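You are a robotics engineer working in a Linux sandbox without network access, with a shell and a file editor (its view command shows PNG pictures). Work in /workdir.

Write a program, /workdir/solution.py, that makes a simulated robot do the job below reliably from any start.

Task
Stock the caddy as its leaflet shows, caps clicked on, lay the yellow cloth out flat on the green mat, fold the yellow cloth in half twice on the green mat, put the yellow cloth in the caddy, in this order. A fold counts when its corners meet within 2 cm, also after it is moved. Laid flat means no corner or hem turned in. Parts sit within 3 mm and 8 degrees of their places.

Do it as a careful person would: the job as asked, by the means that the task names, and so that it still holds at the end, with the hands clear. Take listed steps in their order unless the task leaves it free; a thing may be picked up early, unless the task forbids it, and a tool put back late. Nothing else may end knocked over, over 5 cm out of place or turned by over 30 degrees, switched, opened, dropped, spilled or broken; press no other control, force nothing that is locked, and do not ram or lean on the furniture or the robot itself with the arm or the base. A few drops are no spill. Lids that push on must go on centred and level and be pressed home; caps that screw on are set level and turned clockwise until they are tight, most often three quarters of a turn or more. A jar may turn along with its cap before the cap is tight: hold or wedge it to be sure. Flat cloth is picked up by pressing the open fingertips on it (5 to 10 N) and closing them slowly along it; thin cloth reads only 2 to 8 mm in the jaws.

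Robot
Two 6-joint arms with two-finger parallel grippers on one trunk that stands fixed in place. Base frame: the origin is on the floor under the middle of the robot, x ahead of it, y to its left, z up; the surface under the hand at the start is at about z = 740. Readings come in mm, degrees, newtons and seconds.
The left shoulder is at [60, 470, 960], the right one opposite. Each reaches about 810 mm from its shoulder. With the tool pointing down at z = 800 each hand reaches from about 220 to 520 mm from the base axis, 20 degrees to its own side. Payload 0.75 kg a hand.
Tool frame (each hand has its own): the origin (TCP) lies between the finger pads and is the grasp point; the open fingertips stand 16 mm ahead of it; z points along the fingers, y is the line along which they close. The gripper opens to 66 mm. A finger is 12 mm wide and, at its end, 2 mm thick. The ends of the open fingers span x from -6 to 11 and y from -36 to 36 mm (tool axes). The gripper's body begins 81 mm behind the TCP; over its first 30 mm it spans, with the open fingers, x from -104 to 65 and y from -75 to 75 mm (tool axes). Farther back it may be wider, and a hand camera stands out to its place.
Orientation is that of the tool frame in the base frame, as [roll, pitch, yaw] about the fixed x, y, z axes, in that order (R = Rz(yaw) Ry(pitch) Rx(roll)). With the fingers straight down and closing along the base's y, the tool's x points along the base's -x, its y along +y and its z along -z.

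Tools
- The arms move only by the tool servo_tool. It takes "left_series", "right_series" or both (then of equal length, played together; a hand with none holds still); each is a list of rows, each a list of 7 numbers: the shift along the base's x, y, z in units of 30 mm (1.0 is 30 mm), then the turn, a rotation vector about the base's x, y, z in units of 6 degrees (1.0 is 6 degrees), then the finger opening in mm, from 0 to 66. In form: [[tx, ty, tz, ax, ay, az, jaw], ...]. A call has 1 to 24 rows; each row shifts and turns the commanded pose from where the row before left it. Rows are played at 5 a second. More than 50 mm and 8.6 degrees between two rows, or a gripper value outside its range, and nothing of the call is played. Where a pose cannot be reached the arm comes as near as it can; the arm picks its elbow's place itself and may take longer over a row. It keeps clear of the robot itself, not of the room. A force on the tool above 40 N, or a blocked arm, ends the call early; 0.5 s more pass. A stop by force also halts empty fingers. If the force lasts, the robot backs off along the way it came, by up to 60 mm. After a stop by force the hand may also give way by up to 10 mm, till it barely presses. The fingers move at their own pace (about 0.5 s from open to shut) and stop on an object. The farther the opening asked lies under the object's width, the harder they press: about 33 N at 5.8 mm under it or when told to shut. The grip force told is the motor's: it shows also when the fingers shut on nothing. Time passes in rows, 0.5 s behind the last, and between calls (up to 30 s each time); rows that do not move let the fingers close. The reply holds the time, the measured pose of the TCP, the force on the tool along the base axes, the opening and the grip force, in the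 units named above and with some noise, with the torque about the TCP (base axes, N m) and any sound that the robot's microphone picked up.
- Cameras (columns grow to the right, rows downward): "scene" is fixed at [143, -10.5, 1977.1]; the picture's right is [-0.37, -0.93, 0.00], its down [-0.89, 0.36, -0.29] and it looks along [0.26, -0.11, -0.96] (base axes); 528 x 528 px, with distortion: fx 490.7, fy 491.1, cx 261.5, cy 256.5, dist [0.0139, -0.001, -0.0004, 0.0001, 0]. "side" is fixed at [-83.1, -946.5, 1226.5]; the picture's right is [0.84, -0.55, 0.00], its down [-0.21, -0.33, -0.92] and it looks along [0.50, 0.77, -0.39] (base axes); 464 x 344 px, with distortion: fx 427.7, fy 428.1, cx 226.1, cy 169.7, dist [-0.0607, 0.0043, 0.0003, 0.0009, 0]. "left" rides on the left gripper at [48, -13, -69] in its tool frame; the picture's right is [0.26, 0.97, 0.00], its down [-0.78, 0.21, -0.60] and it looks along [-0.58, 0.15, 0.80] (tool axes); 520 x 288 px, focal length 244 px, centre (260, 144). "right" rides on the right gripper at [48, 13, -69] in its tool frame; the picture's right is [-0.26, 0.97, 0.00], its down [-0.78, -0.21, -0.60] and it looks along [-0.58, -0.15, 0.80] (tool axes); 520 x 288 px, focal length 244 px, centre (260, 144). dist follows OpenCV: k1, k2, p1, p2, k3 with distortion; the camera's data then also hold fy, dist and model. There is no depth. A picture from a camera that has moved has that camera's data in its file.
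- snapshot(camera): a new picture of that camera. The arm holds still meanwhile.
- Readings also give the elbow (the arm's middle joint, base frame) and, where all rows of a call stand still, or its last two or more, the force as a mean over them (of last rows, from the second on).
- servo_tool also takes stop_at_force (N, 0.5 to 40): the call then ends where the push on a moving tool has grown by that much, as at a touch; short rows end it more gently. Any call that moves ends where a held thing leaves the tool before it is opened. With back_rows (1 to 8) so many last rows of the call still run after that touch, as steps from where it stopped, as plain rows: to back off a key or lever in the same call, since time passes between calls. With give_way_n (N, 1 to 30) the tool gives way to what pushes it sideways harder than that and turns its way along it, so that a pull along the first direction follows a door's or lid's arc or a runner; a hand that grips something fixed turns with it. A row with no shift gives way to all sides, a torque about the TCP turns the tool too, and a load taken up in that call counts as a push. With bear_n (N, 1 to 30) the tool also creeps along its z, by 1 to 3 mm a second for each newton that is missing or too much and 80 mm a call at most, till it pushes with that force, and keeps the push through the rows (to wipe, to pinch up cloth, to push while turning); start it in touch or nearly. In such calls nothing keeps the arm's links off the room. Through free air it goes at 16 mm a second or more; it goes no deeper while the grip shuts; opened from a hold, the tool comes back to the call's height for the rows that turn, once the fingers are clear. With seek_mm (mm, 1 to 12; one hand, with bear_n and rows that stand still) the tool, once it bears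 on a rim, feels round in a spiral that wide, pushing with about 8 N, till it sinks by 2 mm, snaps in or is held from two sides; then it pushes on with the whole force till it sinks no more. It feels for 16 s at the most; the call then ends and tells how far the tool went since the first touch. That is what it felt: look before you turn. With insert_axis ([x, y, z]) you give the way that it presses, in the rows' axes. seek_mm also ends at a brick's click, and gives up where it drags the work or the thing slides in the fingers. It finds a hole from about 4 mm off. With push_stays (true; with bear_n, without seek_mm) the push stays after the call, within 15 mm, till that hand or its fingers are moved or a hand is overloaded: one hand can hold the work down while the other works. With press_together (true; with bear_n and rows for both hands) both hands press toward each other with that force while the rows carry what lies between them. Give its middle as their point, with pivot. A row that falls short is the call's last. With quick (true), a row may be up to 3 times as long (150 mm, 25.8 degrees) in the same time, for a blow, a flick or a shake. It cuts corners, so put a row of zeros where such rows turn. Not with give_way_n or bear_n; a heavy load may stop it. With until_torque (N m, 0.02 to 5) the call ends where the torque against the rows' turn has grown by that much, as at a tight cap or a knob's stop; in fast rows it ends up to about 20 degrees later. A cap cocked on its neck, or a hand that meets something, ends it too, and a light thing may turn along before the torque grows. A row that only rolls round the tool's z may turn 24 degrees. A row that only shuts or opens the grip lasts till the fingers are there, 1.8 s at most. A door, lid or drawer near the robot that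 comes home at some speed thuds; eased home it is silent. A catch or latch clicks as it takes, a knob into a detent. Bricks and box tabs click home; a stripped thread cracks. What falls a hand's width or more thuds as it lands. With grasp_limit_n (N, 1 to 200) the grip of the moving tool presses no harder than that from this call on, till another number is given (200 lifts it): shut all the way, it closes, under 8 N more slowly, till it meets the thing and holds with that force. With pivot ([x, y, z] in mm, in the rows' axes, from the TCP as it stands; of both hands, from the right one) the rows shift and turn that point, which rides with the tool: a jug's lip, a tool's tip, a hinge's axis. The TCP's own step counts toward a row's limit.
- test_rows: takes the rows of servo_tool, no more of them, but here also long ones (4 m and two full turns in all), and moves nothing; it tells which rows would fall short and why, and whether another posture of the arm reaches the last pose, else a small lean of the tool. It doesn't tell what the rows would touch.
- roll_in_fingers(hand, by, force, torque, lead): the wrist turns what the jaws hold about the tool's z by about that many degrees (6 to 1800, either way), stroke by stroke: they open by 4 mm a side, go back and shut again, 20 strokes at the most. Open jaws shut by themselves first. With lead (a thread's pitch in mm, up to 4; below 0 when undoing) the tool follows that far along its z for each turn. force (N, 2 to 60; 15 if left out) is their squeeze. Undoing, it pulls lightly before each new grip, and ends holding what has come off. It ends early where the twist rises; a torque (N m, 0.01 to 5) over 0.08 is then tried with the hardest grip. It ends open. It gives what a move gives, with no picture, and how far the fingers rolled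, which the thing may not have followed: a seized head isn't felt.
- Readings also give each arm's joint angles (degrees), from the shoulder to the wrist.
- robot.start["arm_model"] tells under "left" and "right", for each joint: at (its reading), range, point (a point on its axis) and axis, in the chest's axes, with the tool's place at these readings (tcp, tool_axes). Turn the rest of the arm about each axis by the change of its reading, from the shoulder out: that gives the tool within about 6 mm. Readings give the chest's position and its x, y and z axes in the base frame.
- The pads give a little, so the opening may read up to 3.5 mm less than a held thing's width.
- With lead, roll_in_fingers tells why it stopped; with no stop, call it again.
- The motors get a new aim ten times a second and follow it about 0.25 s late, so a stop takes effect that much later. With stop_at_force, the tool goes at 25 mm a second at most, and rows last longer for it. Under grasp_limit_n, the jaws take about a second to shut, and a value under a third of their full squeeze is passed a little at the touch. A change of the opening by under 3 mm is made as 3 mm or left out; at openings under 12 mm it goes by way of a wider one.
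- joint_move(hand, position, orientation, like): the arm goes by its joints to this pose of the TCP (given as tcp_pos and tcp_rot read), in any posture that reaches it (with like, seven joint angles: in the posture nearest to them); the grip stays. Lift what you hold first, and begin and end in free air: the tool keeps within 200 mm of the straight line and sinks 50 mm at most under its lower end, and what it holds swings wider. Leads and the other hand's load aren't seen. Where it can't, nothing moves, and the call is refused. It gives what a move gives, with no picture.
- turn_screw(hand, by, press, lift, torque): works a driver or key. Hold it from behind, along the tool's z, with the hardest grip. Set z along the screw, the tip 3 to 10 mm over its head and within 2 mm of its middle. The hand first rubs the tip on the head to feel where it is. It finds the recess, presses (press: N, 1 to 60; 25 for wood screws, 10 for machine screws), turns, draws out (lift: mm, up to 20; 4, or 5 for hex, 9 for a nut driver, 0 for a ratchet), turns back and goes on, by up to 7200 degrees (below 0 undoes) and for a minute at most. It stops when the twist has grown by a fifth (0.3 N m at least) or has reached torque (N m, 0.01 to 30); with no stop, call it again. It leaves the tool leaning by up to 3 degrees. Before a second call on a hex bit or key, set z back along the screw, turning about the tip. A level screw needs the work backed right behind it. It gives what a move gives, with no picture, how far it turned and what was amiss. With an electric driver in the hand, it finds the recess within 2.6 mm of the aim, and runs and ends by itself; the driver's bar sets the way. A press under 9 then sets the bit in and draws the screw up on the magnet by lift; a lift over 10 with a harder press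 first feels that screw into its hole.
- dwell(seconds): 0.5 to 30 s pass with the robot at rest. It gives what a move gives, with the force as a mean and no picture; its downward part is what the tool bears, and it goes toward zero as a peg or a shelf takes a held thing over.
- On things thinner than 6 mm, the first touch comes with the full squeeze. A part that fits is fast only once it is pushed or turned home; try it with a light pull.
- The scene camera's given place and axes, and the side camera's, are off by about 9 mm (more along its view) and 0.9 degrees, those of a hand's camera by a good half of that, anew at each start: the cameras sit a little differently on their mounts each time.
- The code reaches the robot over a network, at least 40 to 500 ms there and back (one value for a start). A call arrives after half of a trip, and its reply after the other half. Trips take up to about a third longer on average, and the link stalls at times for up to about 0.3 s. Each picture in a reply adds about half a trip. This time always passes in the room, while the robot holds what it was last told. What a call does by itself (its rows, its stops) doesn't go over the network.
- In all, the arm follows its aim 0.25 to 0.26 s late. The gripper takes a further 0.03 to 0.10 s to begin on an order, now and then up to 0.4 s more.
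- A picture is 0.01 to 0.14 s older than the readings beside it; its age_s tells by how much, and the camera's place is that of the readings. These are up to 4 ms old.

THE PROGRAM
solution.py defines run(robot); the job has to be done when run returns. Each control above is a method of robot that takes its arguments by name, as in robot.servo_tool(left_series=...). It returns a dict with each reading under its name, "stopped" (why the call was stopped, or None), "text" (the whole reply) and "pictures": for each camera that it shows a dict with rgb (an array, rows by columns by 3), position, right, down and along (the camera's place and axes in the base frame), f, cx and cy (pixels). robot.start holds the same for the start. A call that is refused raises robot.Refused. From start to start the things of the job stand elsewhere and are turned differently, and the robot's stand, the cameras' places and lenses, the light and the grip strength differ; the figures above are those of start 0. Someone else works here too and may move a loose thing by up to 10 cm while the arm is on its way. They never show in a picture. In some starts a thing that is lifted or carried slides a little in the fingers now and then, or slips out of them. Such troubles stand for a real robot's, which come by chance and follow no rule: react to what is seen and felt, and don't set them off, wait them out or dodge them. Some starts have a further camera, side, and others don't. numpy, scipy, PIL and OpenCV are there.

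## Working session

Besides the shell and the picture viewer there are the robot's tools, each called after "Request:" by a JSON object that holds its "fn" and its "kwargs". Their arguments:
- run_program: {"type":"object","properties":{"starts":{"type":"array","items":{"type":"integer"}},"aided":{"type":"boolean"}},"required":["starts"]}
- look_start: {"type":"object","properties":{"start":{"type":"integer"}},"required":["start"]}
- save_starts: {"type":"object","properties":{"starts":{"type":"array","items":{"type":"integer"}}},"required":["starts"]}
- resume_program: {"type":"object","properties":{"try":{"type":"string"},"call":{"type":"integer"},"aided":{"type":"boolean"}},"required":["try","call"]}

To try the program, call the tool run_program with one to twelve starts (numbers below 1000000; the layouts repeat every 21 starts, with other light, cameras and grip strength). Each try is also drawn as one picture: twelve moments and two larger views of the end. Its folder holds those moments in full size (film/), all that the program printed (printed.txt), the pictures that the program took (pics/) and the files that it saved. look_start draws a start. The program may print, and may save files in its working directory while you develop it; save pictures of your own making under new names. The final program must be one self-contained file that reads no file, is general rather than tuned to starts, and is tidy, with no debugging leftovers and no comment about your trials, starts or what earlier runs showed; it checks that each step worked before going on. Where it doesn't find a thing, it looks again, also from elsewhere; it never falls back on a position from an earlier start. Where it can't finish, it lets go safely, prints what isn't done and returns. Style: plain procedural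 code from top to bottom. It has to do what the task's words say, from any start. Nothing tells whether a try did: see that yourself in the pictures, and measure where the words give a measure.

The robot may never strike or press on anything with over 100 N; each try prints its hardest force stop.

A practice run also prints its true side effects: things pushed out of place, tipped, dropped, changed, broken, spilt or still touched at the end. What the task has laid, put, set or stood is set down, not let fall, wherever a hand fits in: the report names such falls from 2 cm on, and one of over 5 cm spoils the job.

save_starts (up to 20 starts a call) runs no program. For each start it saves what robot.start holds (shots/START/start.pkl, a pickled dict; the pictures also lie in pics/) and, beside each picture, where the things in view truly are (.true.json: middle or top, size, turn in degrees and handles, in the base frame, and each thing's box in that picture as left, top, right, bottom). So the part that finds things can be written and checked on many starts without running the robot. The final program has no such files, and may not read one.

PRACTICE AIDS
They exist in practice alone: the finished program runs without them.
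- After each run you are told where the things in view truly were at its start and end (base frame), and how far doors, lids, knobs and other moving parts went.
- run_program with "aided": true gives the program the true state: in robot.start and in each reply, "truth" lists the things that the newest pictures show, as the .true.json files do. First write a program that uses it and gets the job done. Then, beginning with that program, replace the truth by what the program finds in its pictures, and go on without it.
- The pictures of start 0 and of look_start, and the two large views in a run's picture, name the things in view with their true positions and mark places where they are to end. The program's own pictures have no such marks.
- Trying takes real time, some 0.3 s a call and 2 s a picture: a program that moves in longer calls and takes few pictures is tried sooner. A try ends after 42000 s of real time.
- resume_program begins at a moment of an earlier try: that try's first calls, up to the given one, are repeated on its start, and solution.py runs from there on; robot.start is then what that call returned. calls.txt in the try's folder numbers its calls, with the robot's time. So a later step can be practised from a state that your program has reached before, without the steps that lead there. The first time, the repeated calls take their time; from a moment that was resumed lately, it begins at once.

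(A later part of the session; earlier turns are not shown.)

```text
The cloth is laid out anew.
The cloth lies flat, with its corners within 5 mm of a square's.
Fold 1 lies flush; its edges are straight within 6 mm.
Fold 2 lies flush; its edges are straight within 7 mm.
The top corner shows 13 mm within the pad's outline; 20 mm will do from there.
The top corner shows 13 mm within the pad's outline; 28 mm will do from there.
Fold 2 lies flush; its edges are straight within 5 mm.
The top corner shows 10 mm within the pad's outline; 20 mm will do from there.
The top corner shows 16 mm within the pad's outline; 28 mm will do from there.
The caddy is stocked, and the cloth lies folded in it.

start 143: the program ran to its end; ended at 2990 s after 1882 calls; force stops 0; side effects: none; picture: runs/073_start143/film.png
truly, at the start (base frame, mm): blue spray bottle middle [445.0, -95.0, 793.0], turned 15.0 degrees; swab tube middle [306.0, -374.0, 781.0], turned 36.0 degrees; yellow dusting brush middle [429.0, -389.0, 785.0], turned -95.0 degrees; red air puffer middle [408.0, 40.0, 796.0], turned 34.0 degrees; orange spray cap middle [317.0, -188.0, 752.0], turned 176.0 degrees; green swab lid middle [311.0, -474.0, 748.0], turned 26.0 degrees; yellow cloth middle [541.0, -8.0, 756.0], its own corners [[520.0, 45.0, 741.0], [460.0, -7.0, 749.0], [606.0, -111.0, 741.0], [586.0, 41.0, 741.0]], 27% lying open; green mat top [574.0, 15.0, 740.0], turned -90.0 degrees; caddy top [471.0, -260.0, 744.0], turned -90.0 degrees; white cleaning caddy middle [500.0, -260.0, 754.0], turned -90.0 degrees
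truly, at the end (base frame, mm): blue spray bottle middle [602.0, -190.0, 797.0], turned 0.0 degrees; swab tube middle [602.0, -238.0, 785.0], turned 119.0 degrees; yellow dusting brush middle [601.0, -281.0, 789.0], turned -90.0 degrees; red air puffer middle [601.0, -328.0, 800.0], turned 29.0 degrees; orange spray cap middle [602.0, -190.0, 842.0], turned -141.0 degrees; green swab lid middle [602.0, -238.0, 824.0], turned -4.0 degrees; yellow cloth middle [479.0, -268.0, 748.0], its own corners [[548.0, -207.0, 755.0], [554.0, -202.0, 756.0], [553.0, -200.0, 747.0], [551.0, -208.0, 745.0]], 27% lying open; green mat top [574.0, 15.0, 740.0], turned -90.0 degrees; caddy top [470.0, -260.0, 744.0], turned -90.0 degrees; brass thumb nut middle [357.0, -570.0, 750.0], turned -90.0 degrees; finned aluminium block middle [447.0, -598.0, 757.0], turned -86.0 degrees; brass thumb nut middle [357.0, -626.0, 750.0], turned -90.0 degrees; burnt processor middle [262.0, -583.0, 755.0], turned -90.0 degrees; pink chip rest middle [262.0, -583.0, 746.0], turned -90.0 degrees; white cleaning caddy middle [499.0, -260.0, 754.0], turned -90.0 degrees; white data lead middle [392.0, 722.0, 743.0]
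The bottle is in its place.
The tube is in its place.
The brush is in its place.
The puffer is in its place.
The lid is in its place.
The cap is in its place.
The cloth lies flat, with its corners within 7 mm of a square's.
Fold 1 lies flush; its edges are straight within 7 mm.
Fold 2 is askew; its edges are straight within 7 mm.
The cloth is laid out anew.
The cloth lies flat, with its corners within 6 mm of a square's.
Fold 1 is askew; its edges are straight within 10 mm.
The cloth is laid out anew.
The cloth lies flat, with its corners within 5 mm of a square's.
Fold 1 lies flush; its edges are straight within 4 mm.
Fold 2 lies flush; its edges are straight within 8 mm.
The top corner shows 16 mm within the pad's outline; 20 mm will do from there.
The top corner shows 20 mm within the pad's outline; 28 mm will do from there.
Fold 2 lies flush; its edges are straight within 8 mm.
The top corner shows 29 mm within the pad's outline; 20 mm will do from there.
The cloth is laid out anew.
The cloth lies flat, with its corners within 7 mm of a square's.
Fold 1 lies flush; its edges are straight within 7 mm.
Fold 2 is askew; its edges are straight within 16 mm.
The cloth is laid out anew.
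The cloth lies flat, with its corners within 7 mm of a square's.
Fold 1 lies flush; its edges are straight within 8 mm.
Fold 2 lies flush; its edges are straight within 10 mm.
The top corner shows 13 mm within the pad's outline; 21 mm will do from there.
The top corner shows 16 mm within the pad's outline; 30 mm will do from there.
Fold 2 lies flush; its edges are straight within 5 mm.
The top corner shows 13 mm within the pad's outline; 21 mm will do from there.
The top corner shows 17 mm within the pad's outline; 31 mm will do from there.
The caddy is stocked, and the cloth lies folded in it.

start 144: the program ran to its end; ended at 2776 s after 1408 calls; force stops 0; side effects: none; picture: runs/073_start144/film.png
truly, at the start (base frame, mm): blue spray bottle middle [466.0, -27.0, 793.0], turned 22.0 degrees; swab tube middle [385.0, -477.0, 781.0], turned -22.0 degrees; yellow dusting brush middle [287.0, -259.0, 785.0], turned -76.0 degrees; red air puffer middle [412.0, -110.0, 796.0], turned 126.0 degrees; orange spray cap middle [299.0, -171.0, 752.0], turned -25.0 degrees; green swab lid middle [335.0, -219.0, 748.0], turned 173.0 degrees; yellow cloth middle [546.0, -69.0, 759.0], its own corners [[502.0, -43.0, 741.0], [471.0, -114.0, 748.0], [657.0, -108.0, 741.0], [576.0, 3.0, 759.0]], 24% lying open; green mat top [574.0, -35.0, 740.0], turned -90.0 degrees; caddy top [471.0, -310.0, 744.0], turned -90.0 degrees; white cleaning caddy middle [500.0, -310.0, 754.0], turned -90.0 degrees; caddy leaflet middle [781.0, -257.0, 873.0], turned -89.0 degrees
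truly, at the end (base frame, mm): blue spray bottle middle [601.0, -240.0, 797.0], turned 5.0 degrees; swab tube middle [601.0, -288.0, 785.0], turned 67.0 degrees; yellow dusting brush middle [601.0, -330.0, 789.0], turned -92.0 degrees; red air puffer middle [601.0, -377.0, 800.0], turned 126.0 degrees; orange spray cap middle [601.0, -240.0, 842.0], turned -120.0 degrees; green swab lid middle [601.0, -288.0, 824.0], turned -111.0 degrees; yellow cloth middle [474.0, -310.0, 748.0], its own corners [[550.0, -247.0, 751.0], [548.0, -243.0, 750.0], [546.0, -244.0, 745.0], [550.0, -252.0, 745.0]], 26% lying open; green mat top [574.0, -35.0, 740.0], turned -90.0 degrees; caddy top [470.0, -310.0, 744.0], turned -90.0 degrees; brass thumb nut middle [357.0, -620.0, 750.0], turned -90.0 degrees; burnt processor middle [262.0, -633.0, 755.0], turned -90.0 degrees; finned aluminium block middle [447.0, -648.0, 757.0], turned -86.0 degrees; brass thumb nut middle [357.0, -676.0, 750.0], turned -90.0 degrees; pink chip rest middle [262.0, -633.0, 746.0], turned -90.0 degrees; white cleaning caddy middle [499.0, -310.0, 754.0], turned -90.0 degrees; black clamp bar middle [257.0, -818.0, 744.0], turned -88.0 degrees
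The bottle is in its place.
The tube is in its place.
The brush is in its place.
The puffer is in its place.
The lid is in its place.
The cap is in its place.
The cloth lies flat, with its corners within 5 mm of a square's.
Fold 1 lies flush; its edges are straight within 5 mm.
Fold 2 lies flush; its edges are straight within 8 mm.
The top corner shows 37 mm within the pad's outline; 20 mm will do from there.
The cloth is laid out anew.
The cloth lies flat, with its corners within 6 mm of a square's.
Fold 1 lies flush; its edges are straight within 8 mm.
Fold 2 lies flush; its edges are straight within 9 mm.
The top corner shows 16 mm within the pad's outline; 20 mm will do from there.
The top corner shows 17 mm within the pad's outline; 28 mm will do from there.
Fold 2 lies flush; its edges are straight within 6 mm.
The top corner shows 31 mm within the pad's outline; 20 mm will do from there.
The cloth is laid out anew.
The cloth lies flat, with its corners within 5 mm of a square's.
Fold 1 lies flush; its edges are straight within 6 mm.
Fold 2 is askew; its edges are straight within 8 mm.
The cloth is laid out anew.
The cloth lies flat, with its corners within 7 mm of a square's.
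Fold 1 is askew; its edges are straight within 8 mm.
The cloth is laid out anew.
The cloth lies flat, with its corners within 4 mm of a square's.
Fold 1 lies flush; its edges are straight within 5 mm.
Fold 2 lies flush; its edges are straight within 8 mm.
The top corner shows 8 mm within the pad's outline; 21 mm will do from there.
The top corner shows 8 mm within the pad's outline; 30 mm will do from there.
Fold 2 lies flush; its edges are straight within 5 mm.
The top corner shows 4 mm within the pad's outline; 21 mm will do from there.
The top corner shows 8 mm within the pad's outline; 30 mm will do from there.
The caddy is stocked, and the cloth lies folded in it.

start 145: the program ran to its end; ended at 6043 s after 3785 calls; force stops 0; side effects: none; picture: runs/073_start145/film.png
truly, at the start (base frame, mm): blue spray bottle middle [319.0, -260.0, 793.0], turned -83.0 degrees; swab tube middle [308.0, -486.0, 781.0], turned 82.0 degrees; yellow dusting brush middle [404.0, -448.0, 785.0], turned -121.0 degrees; red air puffer middle [345.0, -132.0, 796.0], turned -47.0 degrees; orange spray cap middle [369.0, -31.0, 752.0], turned 73.0 degrees; green swab lid middle [285.0, -394.0, 748.0], turned 175.0 degrees; yellow cloth middle [522.0, -69.0, 758.0], its own corners [[470.0, -35.0, 741.0], [451.0, -103.0, 776.0], [628.0, -155.0, 741.0], [537.0, -11.0, 767.0]], 23% lying open; green mat top [575.0, -34.0, 740.0], turned -90.0 degrees; caddy top [471.0, -310.0, 744.0], turned -90.0 degrees; white cleaning caddy middle [500.0, -310.0, 754.0], turned -90.0 degrees; caddy leaflet middle [765.0, -303.0, 873.0], turned -89.0 degrees
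truly, at the end (base frame, mm): blue spray bottle middle [600.0, -240.0, 797.0], turned -46.0 degrees; swab tube middle [601.0, -288.0, 785.0], turned -169.0 degrees; yellow dusting brush middle [601.0, -330.0, 789.0], turned -89.0 degrees; red air puffer middle [601.0, -378.0, 800.0], turned -51.0 degrees; orange spray cap middle [600.0, -240.0, 842.0], turned 64.0 degrees; green swab lid middle [601.0, -288.0, 824.0], turned -114.0 degrees; yellow cloth middle [471.0, -323.0, 749.0], its own corners [[541.0, -256.0, 745.0], [542.0, -258.0, 747.0], [541.0, -245.0, 750.0], [548.0, -268.0, 752.0]], 28% lying open; green mat top [575.0, -34.0, 740.0], turned -90.0 degrees; caddy top [470.0, -310.0, 744.0], turned -90.0 degrees; brass thumb nut middle [357.0, -620.0, 750.0], turned -90.0 degrees; finned aluminium block middle [447.0, -648.0, 757.0], turned -86.0 degrees; burnt processor middle [262.0, -633.0, 755.0], turned -90.0 degrees; brass thumb nut middle [357.0, -676.0, 750.0], turned -90.0 degrees; pink chip rest middle [262.0, -633.0, 746.0], turned -90.0 degrees; white data lead middle [392.0, 672.0, 743.0]; white cleaning caddy middle [499.0, -310.0, 754.0], turned -90.0 degrees
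mm.
The top corner shows 20 mm within the pad's outline; 20 mm will do from there.
The top corner shows 23 mm within the pad's outline; 28 mm will do from there.
Fold 2 is askew; its edges are straight within 8 mm.
The cloth is laid out anew.
The cloth lies flat, with its corners within 6 mm of a square's.
Fold 1 lies flush; its edges are straight within 6 mm.
Fold 2 is askew; its edges are straight within 11 mm.
The cloth is laid out anew.
The cloth lies flat, with its corners within 7 mm of a square's.
Fold 1 lies flush; its edges are straight within 6 mm.
Fold 2 is askew; its edges are straight within 11 mm.
The cloth is laid out anew.
The cloth lies flat, with its corners within 8 mm of a square's.
Fold 1 is askew; its edges are straight within 15 mm.
The cloth is laid out anew.
The cloth lies flat, with its corners within 6 mm of a square's.
Fold 1 lies flush; its edges are straight within 6 mm.
Fold 2 lies flush; its edges are straight within 11 mm.
The top corner shows 42 mm within the pad's outline; 22 mm will do from there.
The cloth is laid out anew.
The cloth lies flat, with its corners within 4 mm of a square's.
Fold 1 lies flush; its edges are straight within 4 mm.
Fold 2 lies flush; its edges are straight within 14 mm.
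The top corner shows 5 mm within the pad's outline; 22 mm will do from there.
The top corner shows 49 mm within the pad's outline; 34 mm will do from there.
The cloth is laid out anew.
The cloth lies flat, with its corners within 9 mm of a square's.
Fold 1 lies flush; its edges are straight within 7 mm.
Fold 2 lies flush; its edges are straight within 10 mm.
The top corner shows 29 mm within the pad's outline; 23 mm will do from there.
The cloth is laid out anew.
The cloth lies flat, with its corners within 8 mm of a square's.
Fold 1 lies flush; its edges are straight within 5 mm.
Fold 2 is askew; its edges are straight within 17 mm.
The cloth is laid out anew.
The cloth lies flat, with its corners within 7 mm of a square's.
Fold 1 lies flush; its edges are straight within 5 mm.
Fold 2 lies flush; its edges are straight within 11 mm.
The top corner shows 17 mm within the pad's outline; 36 mm will do from there.
The top corner shows 18 mm within the pad's outline; 74 mm will do from there.
Fold 2 lies flush; its edges are straight within 10 mm.
The top corner shows 26 mm within the pad's outline; 22 mm will do from there.
Not finished: the cloth could not be folded with its corners meeting and put in the caddy. Not done: cloth.

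start 146: the program ran to its end; ended at 775 s after 497 calls; force stops 0; side effects: none; picture: runs/073_start146/film.png
truly, at the start (base frame, mm): blue spray bottle middle [390.0, -33.0, 794.0], turned -29.0 degrees; swab tube middle [320.0, -260.0, 781.0], turned -40.0 degrees; yellow dusting brush middle [296.0, -188.0, 785.0], turned -80.0 degrees; red air puffer middle [284.0, -47.0, 796.0], turned 34.0 degrees; orange spray cap middle [328.0, -353.0, 752.0], turned 89.0 degrees; green swab lid middle [363.0, -403.0, 748.0], turned 140.0 degrees; yellow cloth middle [463.0, -48.0, 759.0], its own corners [[410.0, 5.0, 741.0], [399.0, -91.0, 784.0], [544.0, -131.0, 741.0], [510.0, 5.0, 744.0]], 26% lying open; green mat top [574.0, 15.0, 740.0], turned -90.0 degrees; caddy top [471.0, -260.0, 744.0], turned -90.0 degrees; white cleaning caddy middle [500.0, -260.0, 754.0], turned -90.0 degrees
truly, at the end (base frame, mm): blue spray bottle middle [603.0, -189.0, 797.0], turned -52.0 degrees; swab tube middle [602.0, -237.0, 785.0], turned 11.0 degrees; yellow dusting brush middle [602.0, -279.0, 789.0], turned -93.0 degrees; red air puffer middle [602.0, -327.0, 800.0], turned 16.0 degrees; orange spray cap middle [603.0, -189.0, 842.0], turned 170.0 degrees; green swab lid middle [602.0, -237.0, 824.0], turned 112.0 degrees; yellow cloth middle [484.0, -272.0, 749.0], its own corners [[560.0, -207.0, 746.0], [562.0, -209.0, 747.0], [561.0, -215.0, 752.0], [559.0, -213.0, 745.0]], 27% lying open; green mat top [574.0, 15.0, 740.0], turned -90.0 degrees; caddy top [471.0, -260.0, 744.0], turned -90.0 degrees; brass thumb nut middle [357.0, -570.0, 750.0], turned -90.0 degrees; finned aluminium block middle [447.0, -598.0, 757.0],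 turned -86.0 degrees; burnt processor middle [262.0, -583.0, 755.0], turned -90.0 degrees; brass thumb nut middle [357.0, -626.0, 750.0], turned -90.0 degrees; pink chip rest middle [262.0, -583.0, 746.0], turned -90.0 degrees; white cleaning caddy middle [500.0, -260.0, 754.0], turned -90.0 degrees; white data lead middle [392.0, 722.0, 743.0]
The bottle is in its place.
The tube is in its place.
The brush is in its place.
The puffer is in its place.
The lid is in its place.
The cap is in its place.
The cloth lies flat, with its corners within 6 mm of a square's.
Fold 1 lies flush; its edges are straight within 7 mm.
Fold 2 lies flush; its edges are straight within 8 mm.
The top corner shows 2 mm within the pad's outline; 20 mm will do from there.
The top corner shows 10 mm within the pad's outline; 28 mm will do from there.
Fold 2 lies flush; its edges are straight within 9 mm.
The top corner shows 12 mm within the pad's outline; 20 mm will do from there.
The top corner shows 14 mm within the pad's outline; 28 mm will do from there.
The caddy is stocked, and the cloth lies folded in it.

start 147: the program ran to its end; ended at 1056 s after 630 calls; force stops 0; side effects: none; picture: runs/073_start147/film.png
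truly, at the start (base frame, mm): blue spray bottle middle [393.0, -454.0, 793.0], turned -93.0 degrees; swab tube middle [340.0, -459.0, 781.0], turned 42.0 degrees; yellow dusting brush middle [288.0, -250.0, 785.0], turned -97.0 degrees; red air puffer middle [359.0, -151.0, 796.0], turned -36.0 degrees; orange spray cap middle [301.0, -513.0, 752.0], turned -149.0 degrees; green swab lid middle [290.0, -336.0, 748.0], turned -67.0 degrees; yellow cloth middle [494.0, -137.0, 763.0], its own corners [[464.0, -96.0, 741.0], [408.0, -142.0, 764.0], [572.0, -219.0, 768.0], [532.0, -93.0, 741.0]], 22% lying open; green mat top [574.0, -35.0, 740.0], turned -90.0 degrees; caddy top [471.0, -310.0, 744.0], turned -90.0 degrees; white cleaning caddy middle [500.0, -310.0, 754.0], turned -90.0 degrees; brass thumb nut middle [357.0, -620.0, 750.0], turned -90.0 degrees; finned aluminium block middle [447.0, -648.0, 757.0], turned -86.0 degrees; burnt processor middle [262.0, -633.0, 755.0], turned -90.0 degrees; pink chip rest middle [262.0, -633.0, 746.0], turned -90.0 degrees; brass thumb nut middle [357.0, -676.0, 750.0], turned -90.0 degrees; caddy leaflet middle [763.0, -215.0, 873.0], turned -88.0 degrees
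truly, at the end (base frame, mm): blue spray bottle middle [599.0, -241.0, 797.0], turned -112.0 degrees; swab tube middle [600.0, -288.0, 785.0], turned 143.0 degrees; yellow dusting brush middle [599.0, -331.0, 789.0], turned -90.0 degrees; red air puffer middle [599.0, -378.0, 800.0], turned -39.0 degrees; orange spray cap middle [599.0, -241.0, 842.0], turned -123.0 degrees; green swab lid middle [600.0, -288.0, 824.0], turned 51.0 degrees; yellow cloth middle [484.0, -326.0, 749.0], its own corners [[558.0, -267.0, 758.0], [561.0, -271.0, 745.0], [560.0, -266.0, 750.0], [566.0, -263.0, 750.0]], 26% lying open; green mat top [574.0, -35.0, 740.0], turned -90.0 degrees; caddy top [469.0, -310.0, 744.0], turned -90.0 degrees; brass thumb nut middle [357.0, -620.0, 750.0], turned -90.0 degrees; finned aluminium block middle [447.0, -648.0, 757.0], turned -86.0 degrees; burnt processor middle [262.0, -633.0, 755.0], turned -90.0 degrees; brass thumb nut middle [357.0, -676.0, 750.0], turned -90.0 degrees; pink chip rest middle [262.0, -633.0, 746.0], turned -90.0 degrees; white cleaning caddy middle [498.0, -310.0, 754.0], turned -90.0 degrees; white data lead middle [392.0, 672.0, 743.0]
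The bottle is in its place.
The tube is in its place.
The brush is in its place.
The puffer is in its place.
The lid is in its place.
The cap is in its place.
The cloth lies flat, with its corners within 5 mm of a square's.
Fold 1 lies flush; its edges are straight within 5 mm.
Fold 2 lies flush; its edges are straight within 8 mm.
The top corner shows 16 mm within the pad's outline; 20 mm will do from there.
The top corner shows 18 mm within the pad's outline; 28 mm will do from there.
Fold 2 lies flush; its edges are straight within 7 mm.
The top corner shows 11 mm within the pad's outline; 20 mm will do from there.
The top corner shows 12 mm within the pad's outline; 28 mm will do from there.
The caddy is stocked, and the cloth lies folded in it.

start 148: the program ran to its end; ended at 1037 s after 692 calls; force stops 0; side effects: none; picture: runs/073_start148/film.png
truly, at the start (base frame, mm): blue spray bottle middle [412.0, -444.0, 793.0], turned 9.0 degrees; swab tube middle [510.0, -413.0, 781.0], turned 136.0 degrees; yellow dusting brush middle [323.0, -205.0, 785.0], turned -73.0 degrees; red air puffer middle [404.0, 41.0, 796.0], turned -85.0 degrees; orange spray cap middle [329.0, -28.0, 752.0], turned -75.0 degrees; green swab lid middle [328.0, -149.0, 748.0], turned 165.0 degrees; yellow cloth middle [509.0, -32.0, 756.0], its own corners [[458.0, 3.0, 741.0], [438.0, -77.0, 749.0], [621.0, -75.0, 741.0], [522.0, 33.0, 741.0]], 27% lying open; green mat top [574.0, 16.0, 740.0], turned -90.0 degrees; caddy top [471.0, -260.0, 744.0], turned -90.0 degrees; white cleaning caddy middle [500.0, -260.0, 754.0], turned -90.0 degrees; caddy leaflet middle [750.0, -194.0, 873.0], turned -90.0 degrees; brass thumb nut middle [357.0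, -570.0, 750.0], turned -90.0 degrees
truly, at the end (base frame, mm): blue spray bottle middle [602.0, -190.0, 797.0], turned 92.0 degrees; swab tube middle [602.0, -238.0, 785.0], turned 170.0 degrees; yellow dusting brush middle [601.0, -280.0, 789.0], turned -90.0 degrees; red air puffer middle [601.0, -327.0, 800.0], turned -97.0 degrees; orange spray cap middle [602.0, -190.0, 842.0], turned -136.0 degrees; green swab lid middle [602.0, -238.0, 824.0], turned -141.0 degrees; yellow cloth middle [479.0, -273.0, 749.0], its own corners [[552.0, -209.0, 745.0], [558.0, -214.0, 754.0], [557.0, -208.0, 750.0], [554.0, -208.0, 748.0]], 27% lying open; green mat top [574.0, 16.0, 740.0], turned -90.0 degrees; caddy top [471.0, -260.0, 744.0], turned -90.0 degrees; brass thumb nut middle [357.0, -570.0, 750.0], turned -90.0 degrees; finned aluminium block middle [447.0, -598.0, 757.0], turned -86.0 degrees; brass thumb nut middle [357.0, -626.0, 750.0], turned -90.0 degrees; burnt processor middle [262.0, -583.0, 755.0], turned -90.0 degrees; pink chip rest middle [262.0, -583.0, 746.0], turned -90.0 degrees; white cleaning caddy middle [500.0, -260.0, 754.0], turned -90.0 degrees; white data lead middle [392.0, 722.0, 743.0]
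The bottle is in its place.
The tube is in its place.
The brush is in its place.
The puffer is in its place.
The lid is in its place.
The cap is in its place.
The cloth lies flat, with its corners within 7 mm of a square's.
Fold 1 lies flush; its edges are straight within 4 mm.
Fold 2 is askew; its edges are straight within 46 mm.
The cloth is laid out anew.
The cloth lies flat, with its corners within 6 mm of a square's.
Fold 1 lies flush; its edges are straight within 6 mm.
Fold 2 lies flush; its edges are straight within 11 mm.
The top corner shows 10 mm within the pad's outline; 20 mm will do from there.
The top corner shows 11 mm within the pad's outline; 28 mm will do from there.
Fold 2 lies flush; its edges are straight within 6 mm.
The top corner shows 12 mm within the pad's outline; 20 mm will do from there.
The top corner shows 13 mm within the pad's outline; 28 mm will do from there.
The caddy is stocked, and the cloth lies folded in it.

start 149: the program ran to its end; ended at 4264 s after 2601 calls; force stops 0; side effects: none; picture: runs/073_start149/film.png
truly, at the start (base frame, mm): blue spray bottle middle [427.0, 68.0, 793.0], turned 163.0 degrees; swab tube middle [472.0, -370.0, 781.0], turned -32.0 degrees; yellow dusting brush middle [280.0, -174.0, 785.0], turned -78.0 degrees; red air puffer middle [368.0, -4.0, 796.0], turned 71.0 degrees; orange spray cap middle [292.0, -382.0, 752.0], turned -180.0 degrees; green swab lid middle [316.0, -304.0, 748.0], turned 39.0 degrees; yellow cloth middle [538.0, 10.0, 758.0], its own corners [[502.0, 43.0, 741.0], [480.0, -34.0, 747.0], [645.0, -58.0, 741.0], [556.0, 65.0, 741.0]], 24% lying open; green mat top [574.0, 65.0, 740.0], turned -90.0 degrees; caddy top [471.0, -210.0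, 744.0], turned -90.0 degrees; white cleaning caddy middle [500.0, -210.0, 754.0], turned -90.0 degrees; caddy leaflet middle [767.0, -165.0, 873.0], turned -94.0 degrees; brass thumb nut middle [357.0, -520.0, 750.0], turned -90.0 degrees; finned aluminium block middle [447.0, -548.0, 757.0], turned -86.0 degrees; burnt processor middle [262.0, -533.0, 755.0], turned -90.0 degrees; pink chip rest middle [262.0, -533.0, 746.0], turned -90.0 degrees
truly, at the end (base frame, mm): blue spray bottle middle [601.0, -140.0, 797.0], turned 151.0 degrees; swab tube middle [602.0, -188.0, 785.0], turned 42.0 degrees; yellow dusting brush middle [601.0, -230.0, 789.0], turned -90.0 degrees; red air puffer middle [601.0, -278.0, 800.0], turned 61.0 degrees; orange spray cap middle [601.0, -140.0, 842.0], turned 160.0 degrees; green swab lid middle [602.0, -188.0, 824.0], turned 139.0 degrees; yellow cloth middle [478.0, -226.0, 749.0], its own corners [[553.0, -159.0, 749.0], [554.0, -168.0, 751.0], [555.0, -167.0, 745.0], [555.0, -164.0, 746.0]], 26% lying open; green mat top [574.0, 65.0, 740.0], turned -90.0 degrees; caddy top [471.0, -210.0, 744.0], turned -90.0 degrees; brass thumb nut middle [357.0, -520.0, 750.0], turned -90.0 degrees; finned aluminium block middle [447.0, -548.0, 757.0], turned -86.0 degrees; brass thumb nut middle [357.0, -576.0, 750.0], turned -90.0 degrees; burnt processor middle [262.0, -533.0, 755.0], turned -90.0 degrees; pink chip rest middle [262.0, -533.0, 746.0], turned -90.0 degrees; black clamp bar middle [257.0, -718.0, 744.0], turned -88.0 degrees; white cleaning caddy middle [500.0, -210.0, 754.0], turned -90.0 degrees
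The bottle is in its place.
The tube is in its place.
The brush is in its place.
The puffer is in its place.
The lid is in its place.
The cap is in its place.
The cloth lies flat, with its corners within 5 mm of a square's.
Fold 1 lies flush; its edges are straight within 3 mm.
Fold 1 lies flush; its edges are straight within 4 mm.
Fold 2 is askew; its edges are straight within 7 mm.
The cloth is laid out anew.
The cloth lies flat, with its corners within 7 mm of a square's.
Fold 1 lies flush; its edges are straight within 3 mm.
Fold 2 lies flush; its edges are straight within 5 mm.
The top corner shows 20 mm within the pad's outline; 21 mm will do from there.
The top corner shows 20 mm within the pad's outline; 30 mm will do from there.
Fold 2 lies flush; its edges are straight within 6 mm.
The top corner shows 25 mm within the pad's outline; 21 mm will do from there.
The cloth is laid out anew.
The cloth lies flat, with its corners within 5 mm of a square's.
Fold 1 lies flush; its edges are straight within 4 mm.
Fold 2 is askew; its edges are straight within 11 mm.
The cloth is laid out anew.
The cloth lies flat, with its corners within 6 mm of a square's.
Fold 1 lies flush; its edges are straight within 5 mm.
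Fold 2 lies flush; its edges are straight within 10 mm.
The top corner shows 10 mm within the pad's outline; 22 mm will do from there.
The top corner shows 11 mm within the pad's outline; 33 mm will do from there.
Fold 2 lies flush; its edges are straight within 6 mm.
The top corner shows 10 mm within the pad's outline; 22 mm will do from there.
The top corner shows 12 mm within the pad's outline; 33 mm will do from there.
The caddy is stocked, and the cloth lies folded in it.

start 150: the program ran to its end; ended at 2205 s after 1425 calls; force stops 0; side effects: none; picture: runs/073_start150/film.png
truly, at the start (base frame, mm): blue spray bottle middle [374.0, -201.0, 793.0], turned 73.0 degrees; swab tube middle [353.0, -400.0, 781.0], turned -75.0 degrees; yellow dusting brush middle [367.0, -288.0, 785.0], turned -96.0 degrees; red air puffer middle [504.0, -71.0, 796.0], turned 70.0 degrees; orange spray cap middle [372.0, 80.0, 752.0], turned 139.0 degrees; green swab lid middle [482.0, -410.0, 748.0], turned -130.0 degrees; yellow cloth middle [565.0, 8.0, 758.0], its own corners [[520.0, 42.0, 741.0], [475.0, -22.0, 754.0], [668.0, -53.0, 741.0], [560.0, 66.0, 755.0]], 27% lying open; green mat top [624.0, 15.0, 740.0], turned -90.0 degrees; caddy top [521.0, -260.0, 744.0], turned -90.0 degrees; white cleaning caddy middle [550.0, -260.0, 754.0], turned -90.0 degrees
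truly, at the end (base frame, mm): blue spray bottle middle [651.0, -190.0, 797.0], turned 121.0 degrees; swab tube middle [652.0, -239.0, 785.0], turned -1.0 degrees; yellow dusting brush middle [651.0, -281.0, 789.0], turned -90.0 degrees; red air puffer middle [651.0, -329.0, 800.0], turned 78.0 degrees; orange spray cap middle [651.0, -190.0, 842.0], turned 137.0 degrees; green swab lid middle [652.0, -239.0, 824.0], turned 118.0 degrees; yellow cloth middle [526.0, -267.0, 749.0], its own corners [[606.0, -202.0, 751.0], [600.0, -210.0, 764.0], [598.0, -206.0, 748.0], [598.0, -204.0, 750.0]], 27% lying open; green mat top [624.0, 15.0, 740.0], turned -90.0 degrees; caddy top [520.0, -260.0, 744.0], turned -90.0 degrees; brass thumb nut middle [407.0, -570.0, 750.0], turned -90.0 degrees; burnt processor middle [312.0, -583.0, 755.0], turned -90.0 degrees; pink chip rest middle [312.0, -583.0, 746.0], turned -90.0 degrees; brass thumb nut middle [407.0, -626.0, 750.0], turned -90.0 degrees; finned aluminium block middle [497.0, -598.0, 757.0], turned -86.0 degrees; black clamp bar middle [307.0, -768.0, 744.0], turned -88.0 degrees; white data lead middle [442.0, 722.0, 743.0]
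The bottle is in its place.
The tube is in its place.
The brush is in its place.
The puffer is in its place.
The lid is in its place.
The cap is in its place.
The cloth lies flat, with its corners within 7 mm of a square's.
Fold 1 lies flush; its edges are straight within 6 mm.
Fold 2 lies flush; its edges are straight within 10 mm.
The top corner shows 23 mm within the pad's outline; 20 mm will do from there.
The cloth is laid out anew.
The cloth lies flat, with its corners within 7 mm of a square's.
Fold 1 is askew; its edges are straight within 8 mm.
The cloth is laid out anew.
The cloth lies flat, with its corners within 5 mm of a square's.
Fold 1 lies flush; its edges are straight within 6 mm.
Fold 2 is askew; its edges are straight within 10 mm.
The cloth is laid out anew.
The cloth lies flat, with its corners within 8 mm of a square's.
Fold 1 is askew; its edges are straight within 8 mm.
The cloth is laid out anew.
The cloth lies flat, with its corners within 7 mm of a square's.
Fold 1 lies flush; its edges are straight within 6 mm.
Fold 2 lies flush; its edges are straight within 11 mm.
The top corner shows 15 mm within the pad's outline; 21 mm will do from there.
The top corner shows 19 mm within the pad's outline; 29 mm will do from there.
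Fold 2 lies flush; its edges are straight within 9 mm.
The top corner shows 16 mm within the pad's outline; 21 mm will do from there.
The top corner shows 16 mm within the pad's outline; 29 mm will do from there.
The caddy is stocked, and the cloth lies folded in it.
```

```bash
cd /workdir; ls runs/073_start141 runs/073_start141/pics | head -120; cat runs/073_start141/calls.txt | tail -130 | cut -c1-220
```

```text
runs/073_start141:
calls.txt
film
film.png
pics
printed.txt
solution.py

runs/073_start141/pics:
000_left.json
000_left.png
000_right.json
000_right.png
000_scene.json
000_scene.png
000_side.json
000_side.png
001_scene.json
001_scene.png
003_scene.json
003_scene.png
005_right.json
005_right.png
007_right.json
007_right.png
010_right.json
010_right.png
012_right.json
012_right.png
015_right.json
015_right.png
017_right.json
017_right.png
020_right.json
020_right.png
022_right.json
022_right.png
024_right.json
024_right.png
028_left.json
028_left.png
031_left.json
031_left.png
033_left.json
033_left.png
035_left.json
035_left.png
038_left.json
038_left.png
041_scene.json
041_scene.png
044_right.json
044_right.png
049_right.json
049_right.png
059_left.json
059_left.png
062_left.json
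062_left.png
063_right.json
063_right.png
075_left.json
075_left.png
076_right.json
076_right.png
084_right.json
084_right.png
089_right.json
089_right.png
099_left.json
099_left.png
102_left.json
102_left.png
103_right.json
103_right.png
117_left.json
117_left.png
118_right.json
118_right.png
125_right.json
125_right.png
130_right.json
130_right.png
139_left.json
139_left.png
143_left.json
143_left.png
144_right.json
144_right.png
154_left.json
154_left.png
155_right.json
155_right.png
162_right.json
162_right.png
167_right.json
167_right.png
176_left.json
176_left.png
179_left.json
179_left.png
180_right.json
180_right.png
189_left.json
189_left.png
192_left.json
192_left.png
193_right.json
193_right.png
201_left.json
201_left.png
204_left.json
204_left.png
205_right.json
205_right.png
217_left.json
217_left.png
218_right.json
218_right.png
224_right.json
127 176.1 s servo_tool
128 177.4 s servo_tool
129 178.3 s servo_tool
130 178.4 s snapshot
131 178.7 s snapshot
132 184.9 s servo_tool
133 186.4 s servo_tool
134 190.4 s servo_tool
135 191.3 s servo_tool
136 194.0 s servo_tool
137 194.2 s snapshot
138 195.1 s test_rows
139 196.3 s servo_tool
140 197.4 s servo_tool
141 197.6 s snapshot
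142 199.1 s servo_tool
143 200.0 s servo_tool
144 200.9 s servo_tool
145 202.2 s servo_tool
146 203.9 s servo_tool
147 207.4 s servo_tool
148 211.6 s servo_tool
149 211.7 s snapshot
150 214.0 s servo_tool
151 214.8 s servo_tool
152 215.0 s snapshot
153 215.3 s snapshot
154 218.3 s servo_tool
155 219.4 s servo_tool
156 220.5 s servo_tool
157 222.0 s servo_tool
158 223.5 s servo_tool
159 224.8 s servo_tool
160 225.7 s servo_tool
161 225.9 s snapshot
162 227.5 s servo_tool
163 228.4 s servo_tool
164 228.6 s snapshot
165 228.8 s snapshot
166 231.7 s servo_tool
167 232.7 s servo_tool
168 234.2 s servo_tool
169 235.7 s servo_tool
170 237.0 s servo_tool
171 237.9 s servo_tool
172 238.1 s snapshot
173 239.7 s servo_tool
174 240.6 s servo_tool
175 240.8 s snapshot
176 241.0 s snapshot
177 243.9 s servo_tool
178 245.0 s servo_tool
179 246.5 s servo_tool
180 248.0 s servo_tool
181 249.3 s servo_tool
182 250.8 s servo_tool
183 253.0 s servo_tool
184 254.3 s servo_tool
185 255.6 s servo_tool
186 256.5 s servo_tool
187 256.6 s snapshot
188 256.9 s snapshot
189 266.9 s servo_tool
190 268.2 s servo_tool
191 270.7 s servo_tool
192 270.9 s snapshot
193 272.7 s servo_tool
194 272.8 s snapshot
195 274.6 s servo_tool
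196 274.8 s snapshot
197 277.8 s servo_tool
198 280.1 s servo_tool
199 280.3 s snapshot
200 282.6 s servo_tool
201 283.6 s servo_tool
202 283.7 s snapshot
203 285.7 s servo_tool
204 287.0 s servo_tool
205 287.2 s snapshot
206 289.0 s servo_tool
207 289.2 s snapshot
208 290.9 s servo_tool
209 291.1 s snapshot
210 293.8 s servo_tool
211 296.5 s servo_tool
212 296.7 s snapshot
213 299.5 s servo_tool
214 300.4 s servo_tool
215 300.5 s snapshot
216 302.3 s servo_tool
217 303.6 s servo_tool
218 303.8 s snapshot
219 305.6 s servo_tool
220 305.7 s snapshot
221 307.5 s servo_tool
222 307.7 s snapshot
223 310.9 s servo_tool
224 313.0 s servo_tool
225 313.1 s snapshot
226 315.3 s servo_tool
227 316.2 s servo_tool
228 316.4 s snapshot
229 318.5 s servo_tool
230 319.8 s servo_tool
231 319.9 s snapshot
232 321.7 s servo_tool
233 321.9 s snapshot
234 323.7 s servo_tool
235 323.9 s snapshot
236 326.9 s servo_tool
237 329.2 s servo_tool
238 329.3 s snapshot
239 331.7 s servo_tool
240 332.6 s servo_tool
241 332.8 s snapshot
242 334.8 s servo_tool
243 336.1 s servo_tool
244 336.2 s snapshot
245 338.0 s servo_tool
246 338.2 s snapshot
247 339.9 s servo_tool
248 340.1 s snapshot
249 342.7 s servo_tool
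250 345.4 s servo_tool
251 345.6 s snapshot
252 348.4 s servo_tool
253 349.3 s servo_tool
254 349.4 s snapshot
255 351.2 s servo_tool
256 352.3 s servo_tool
```

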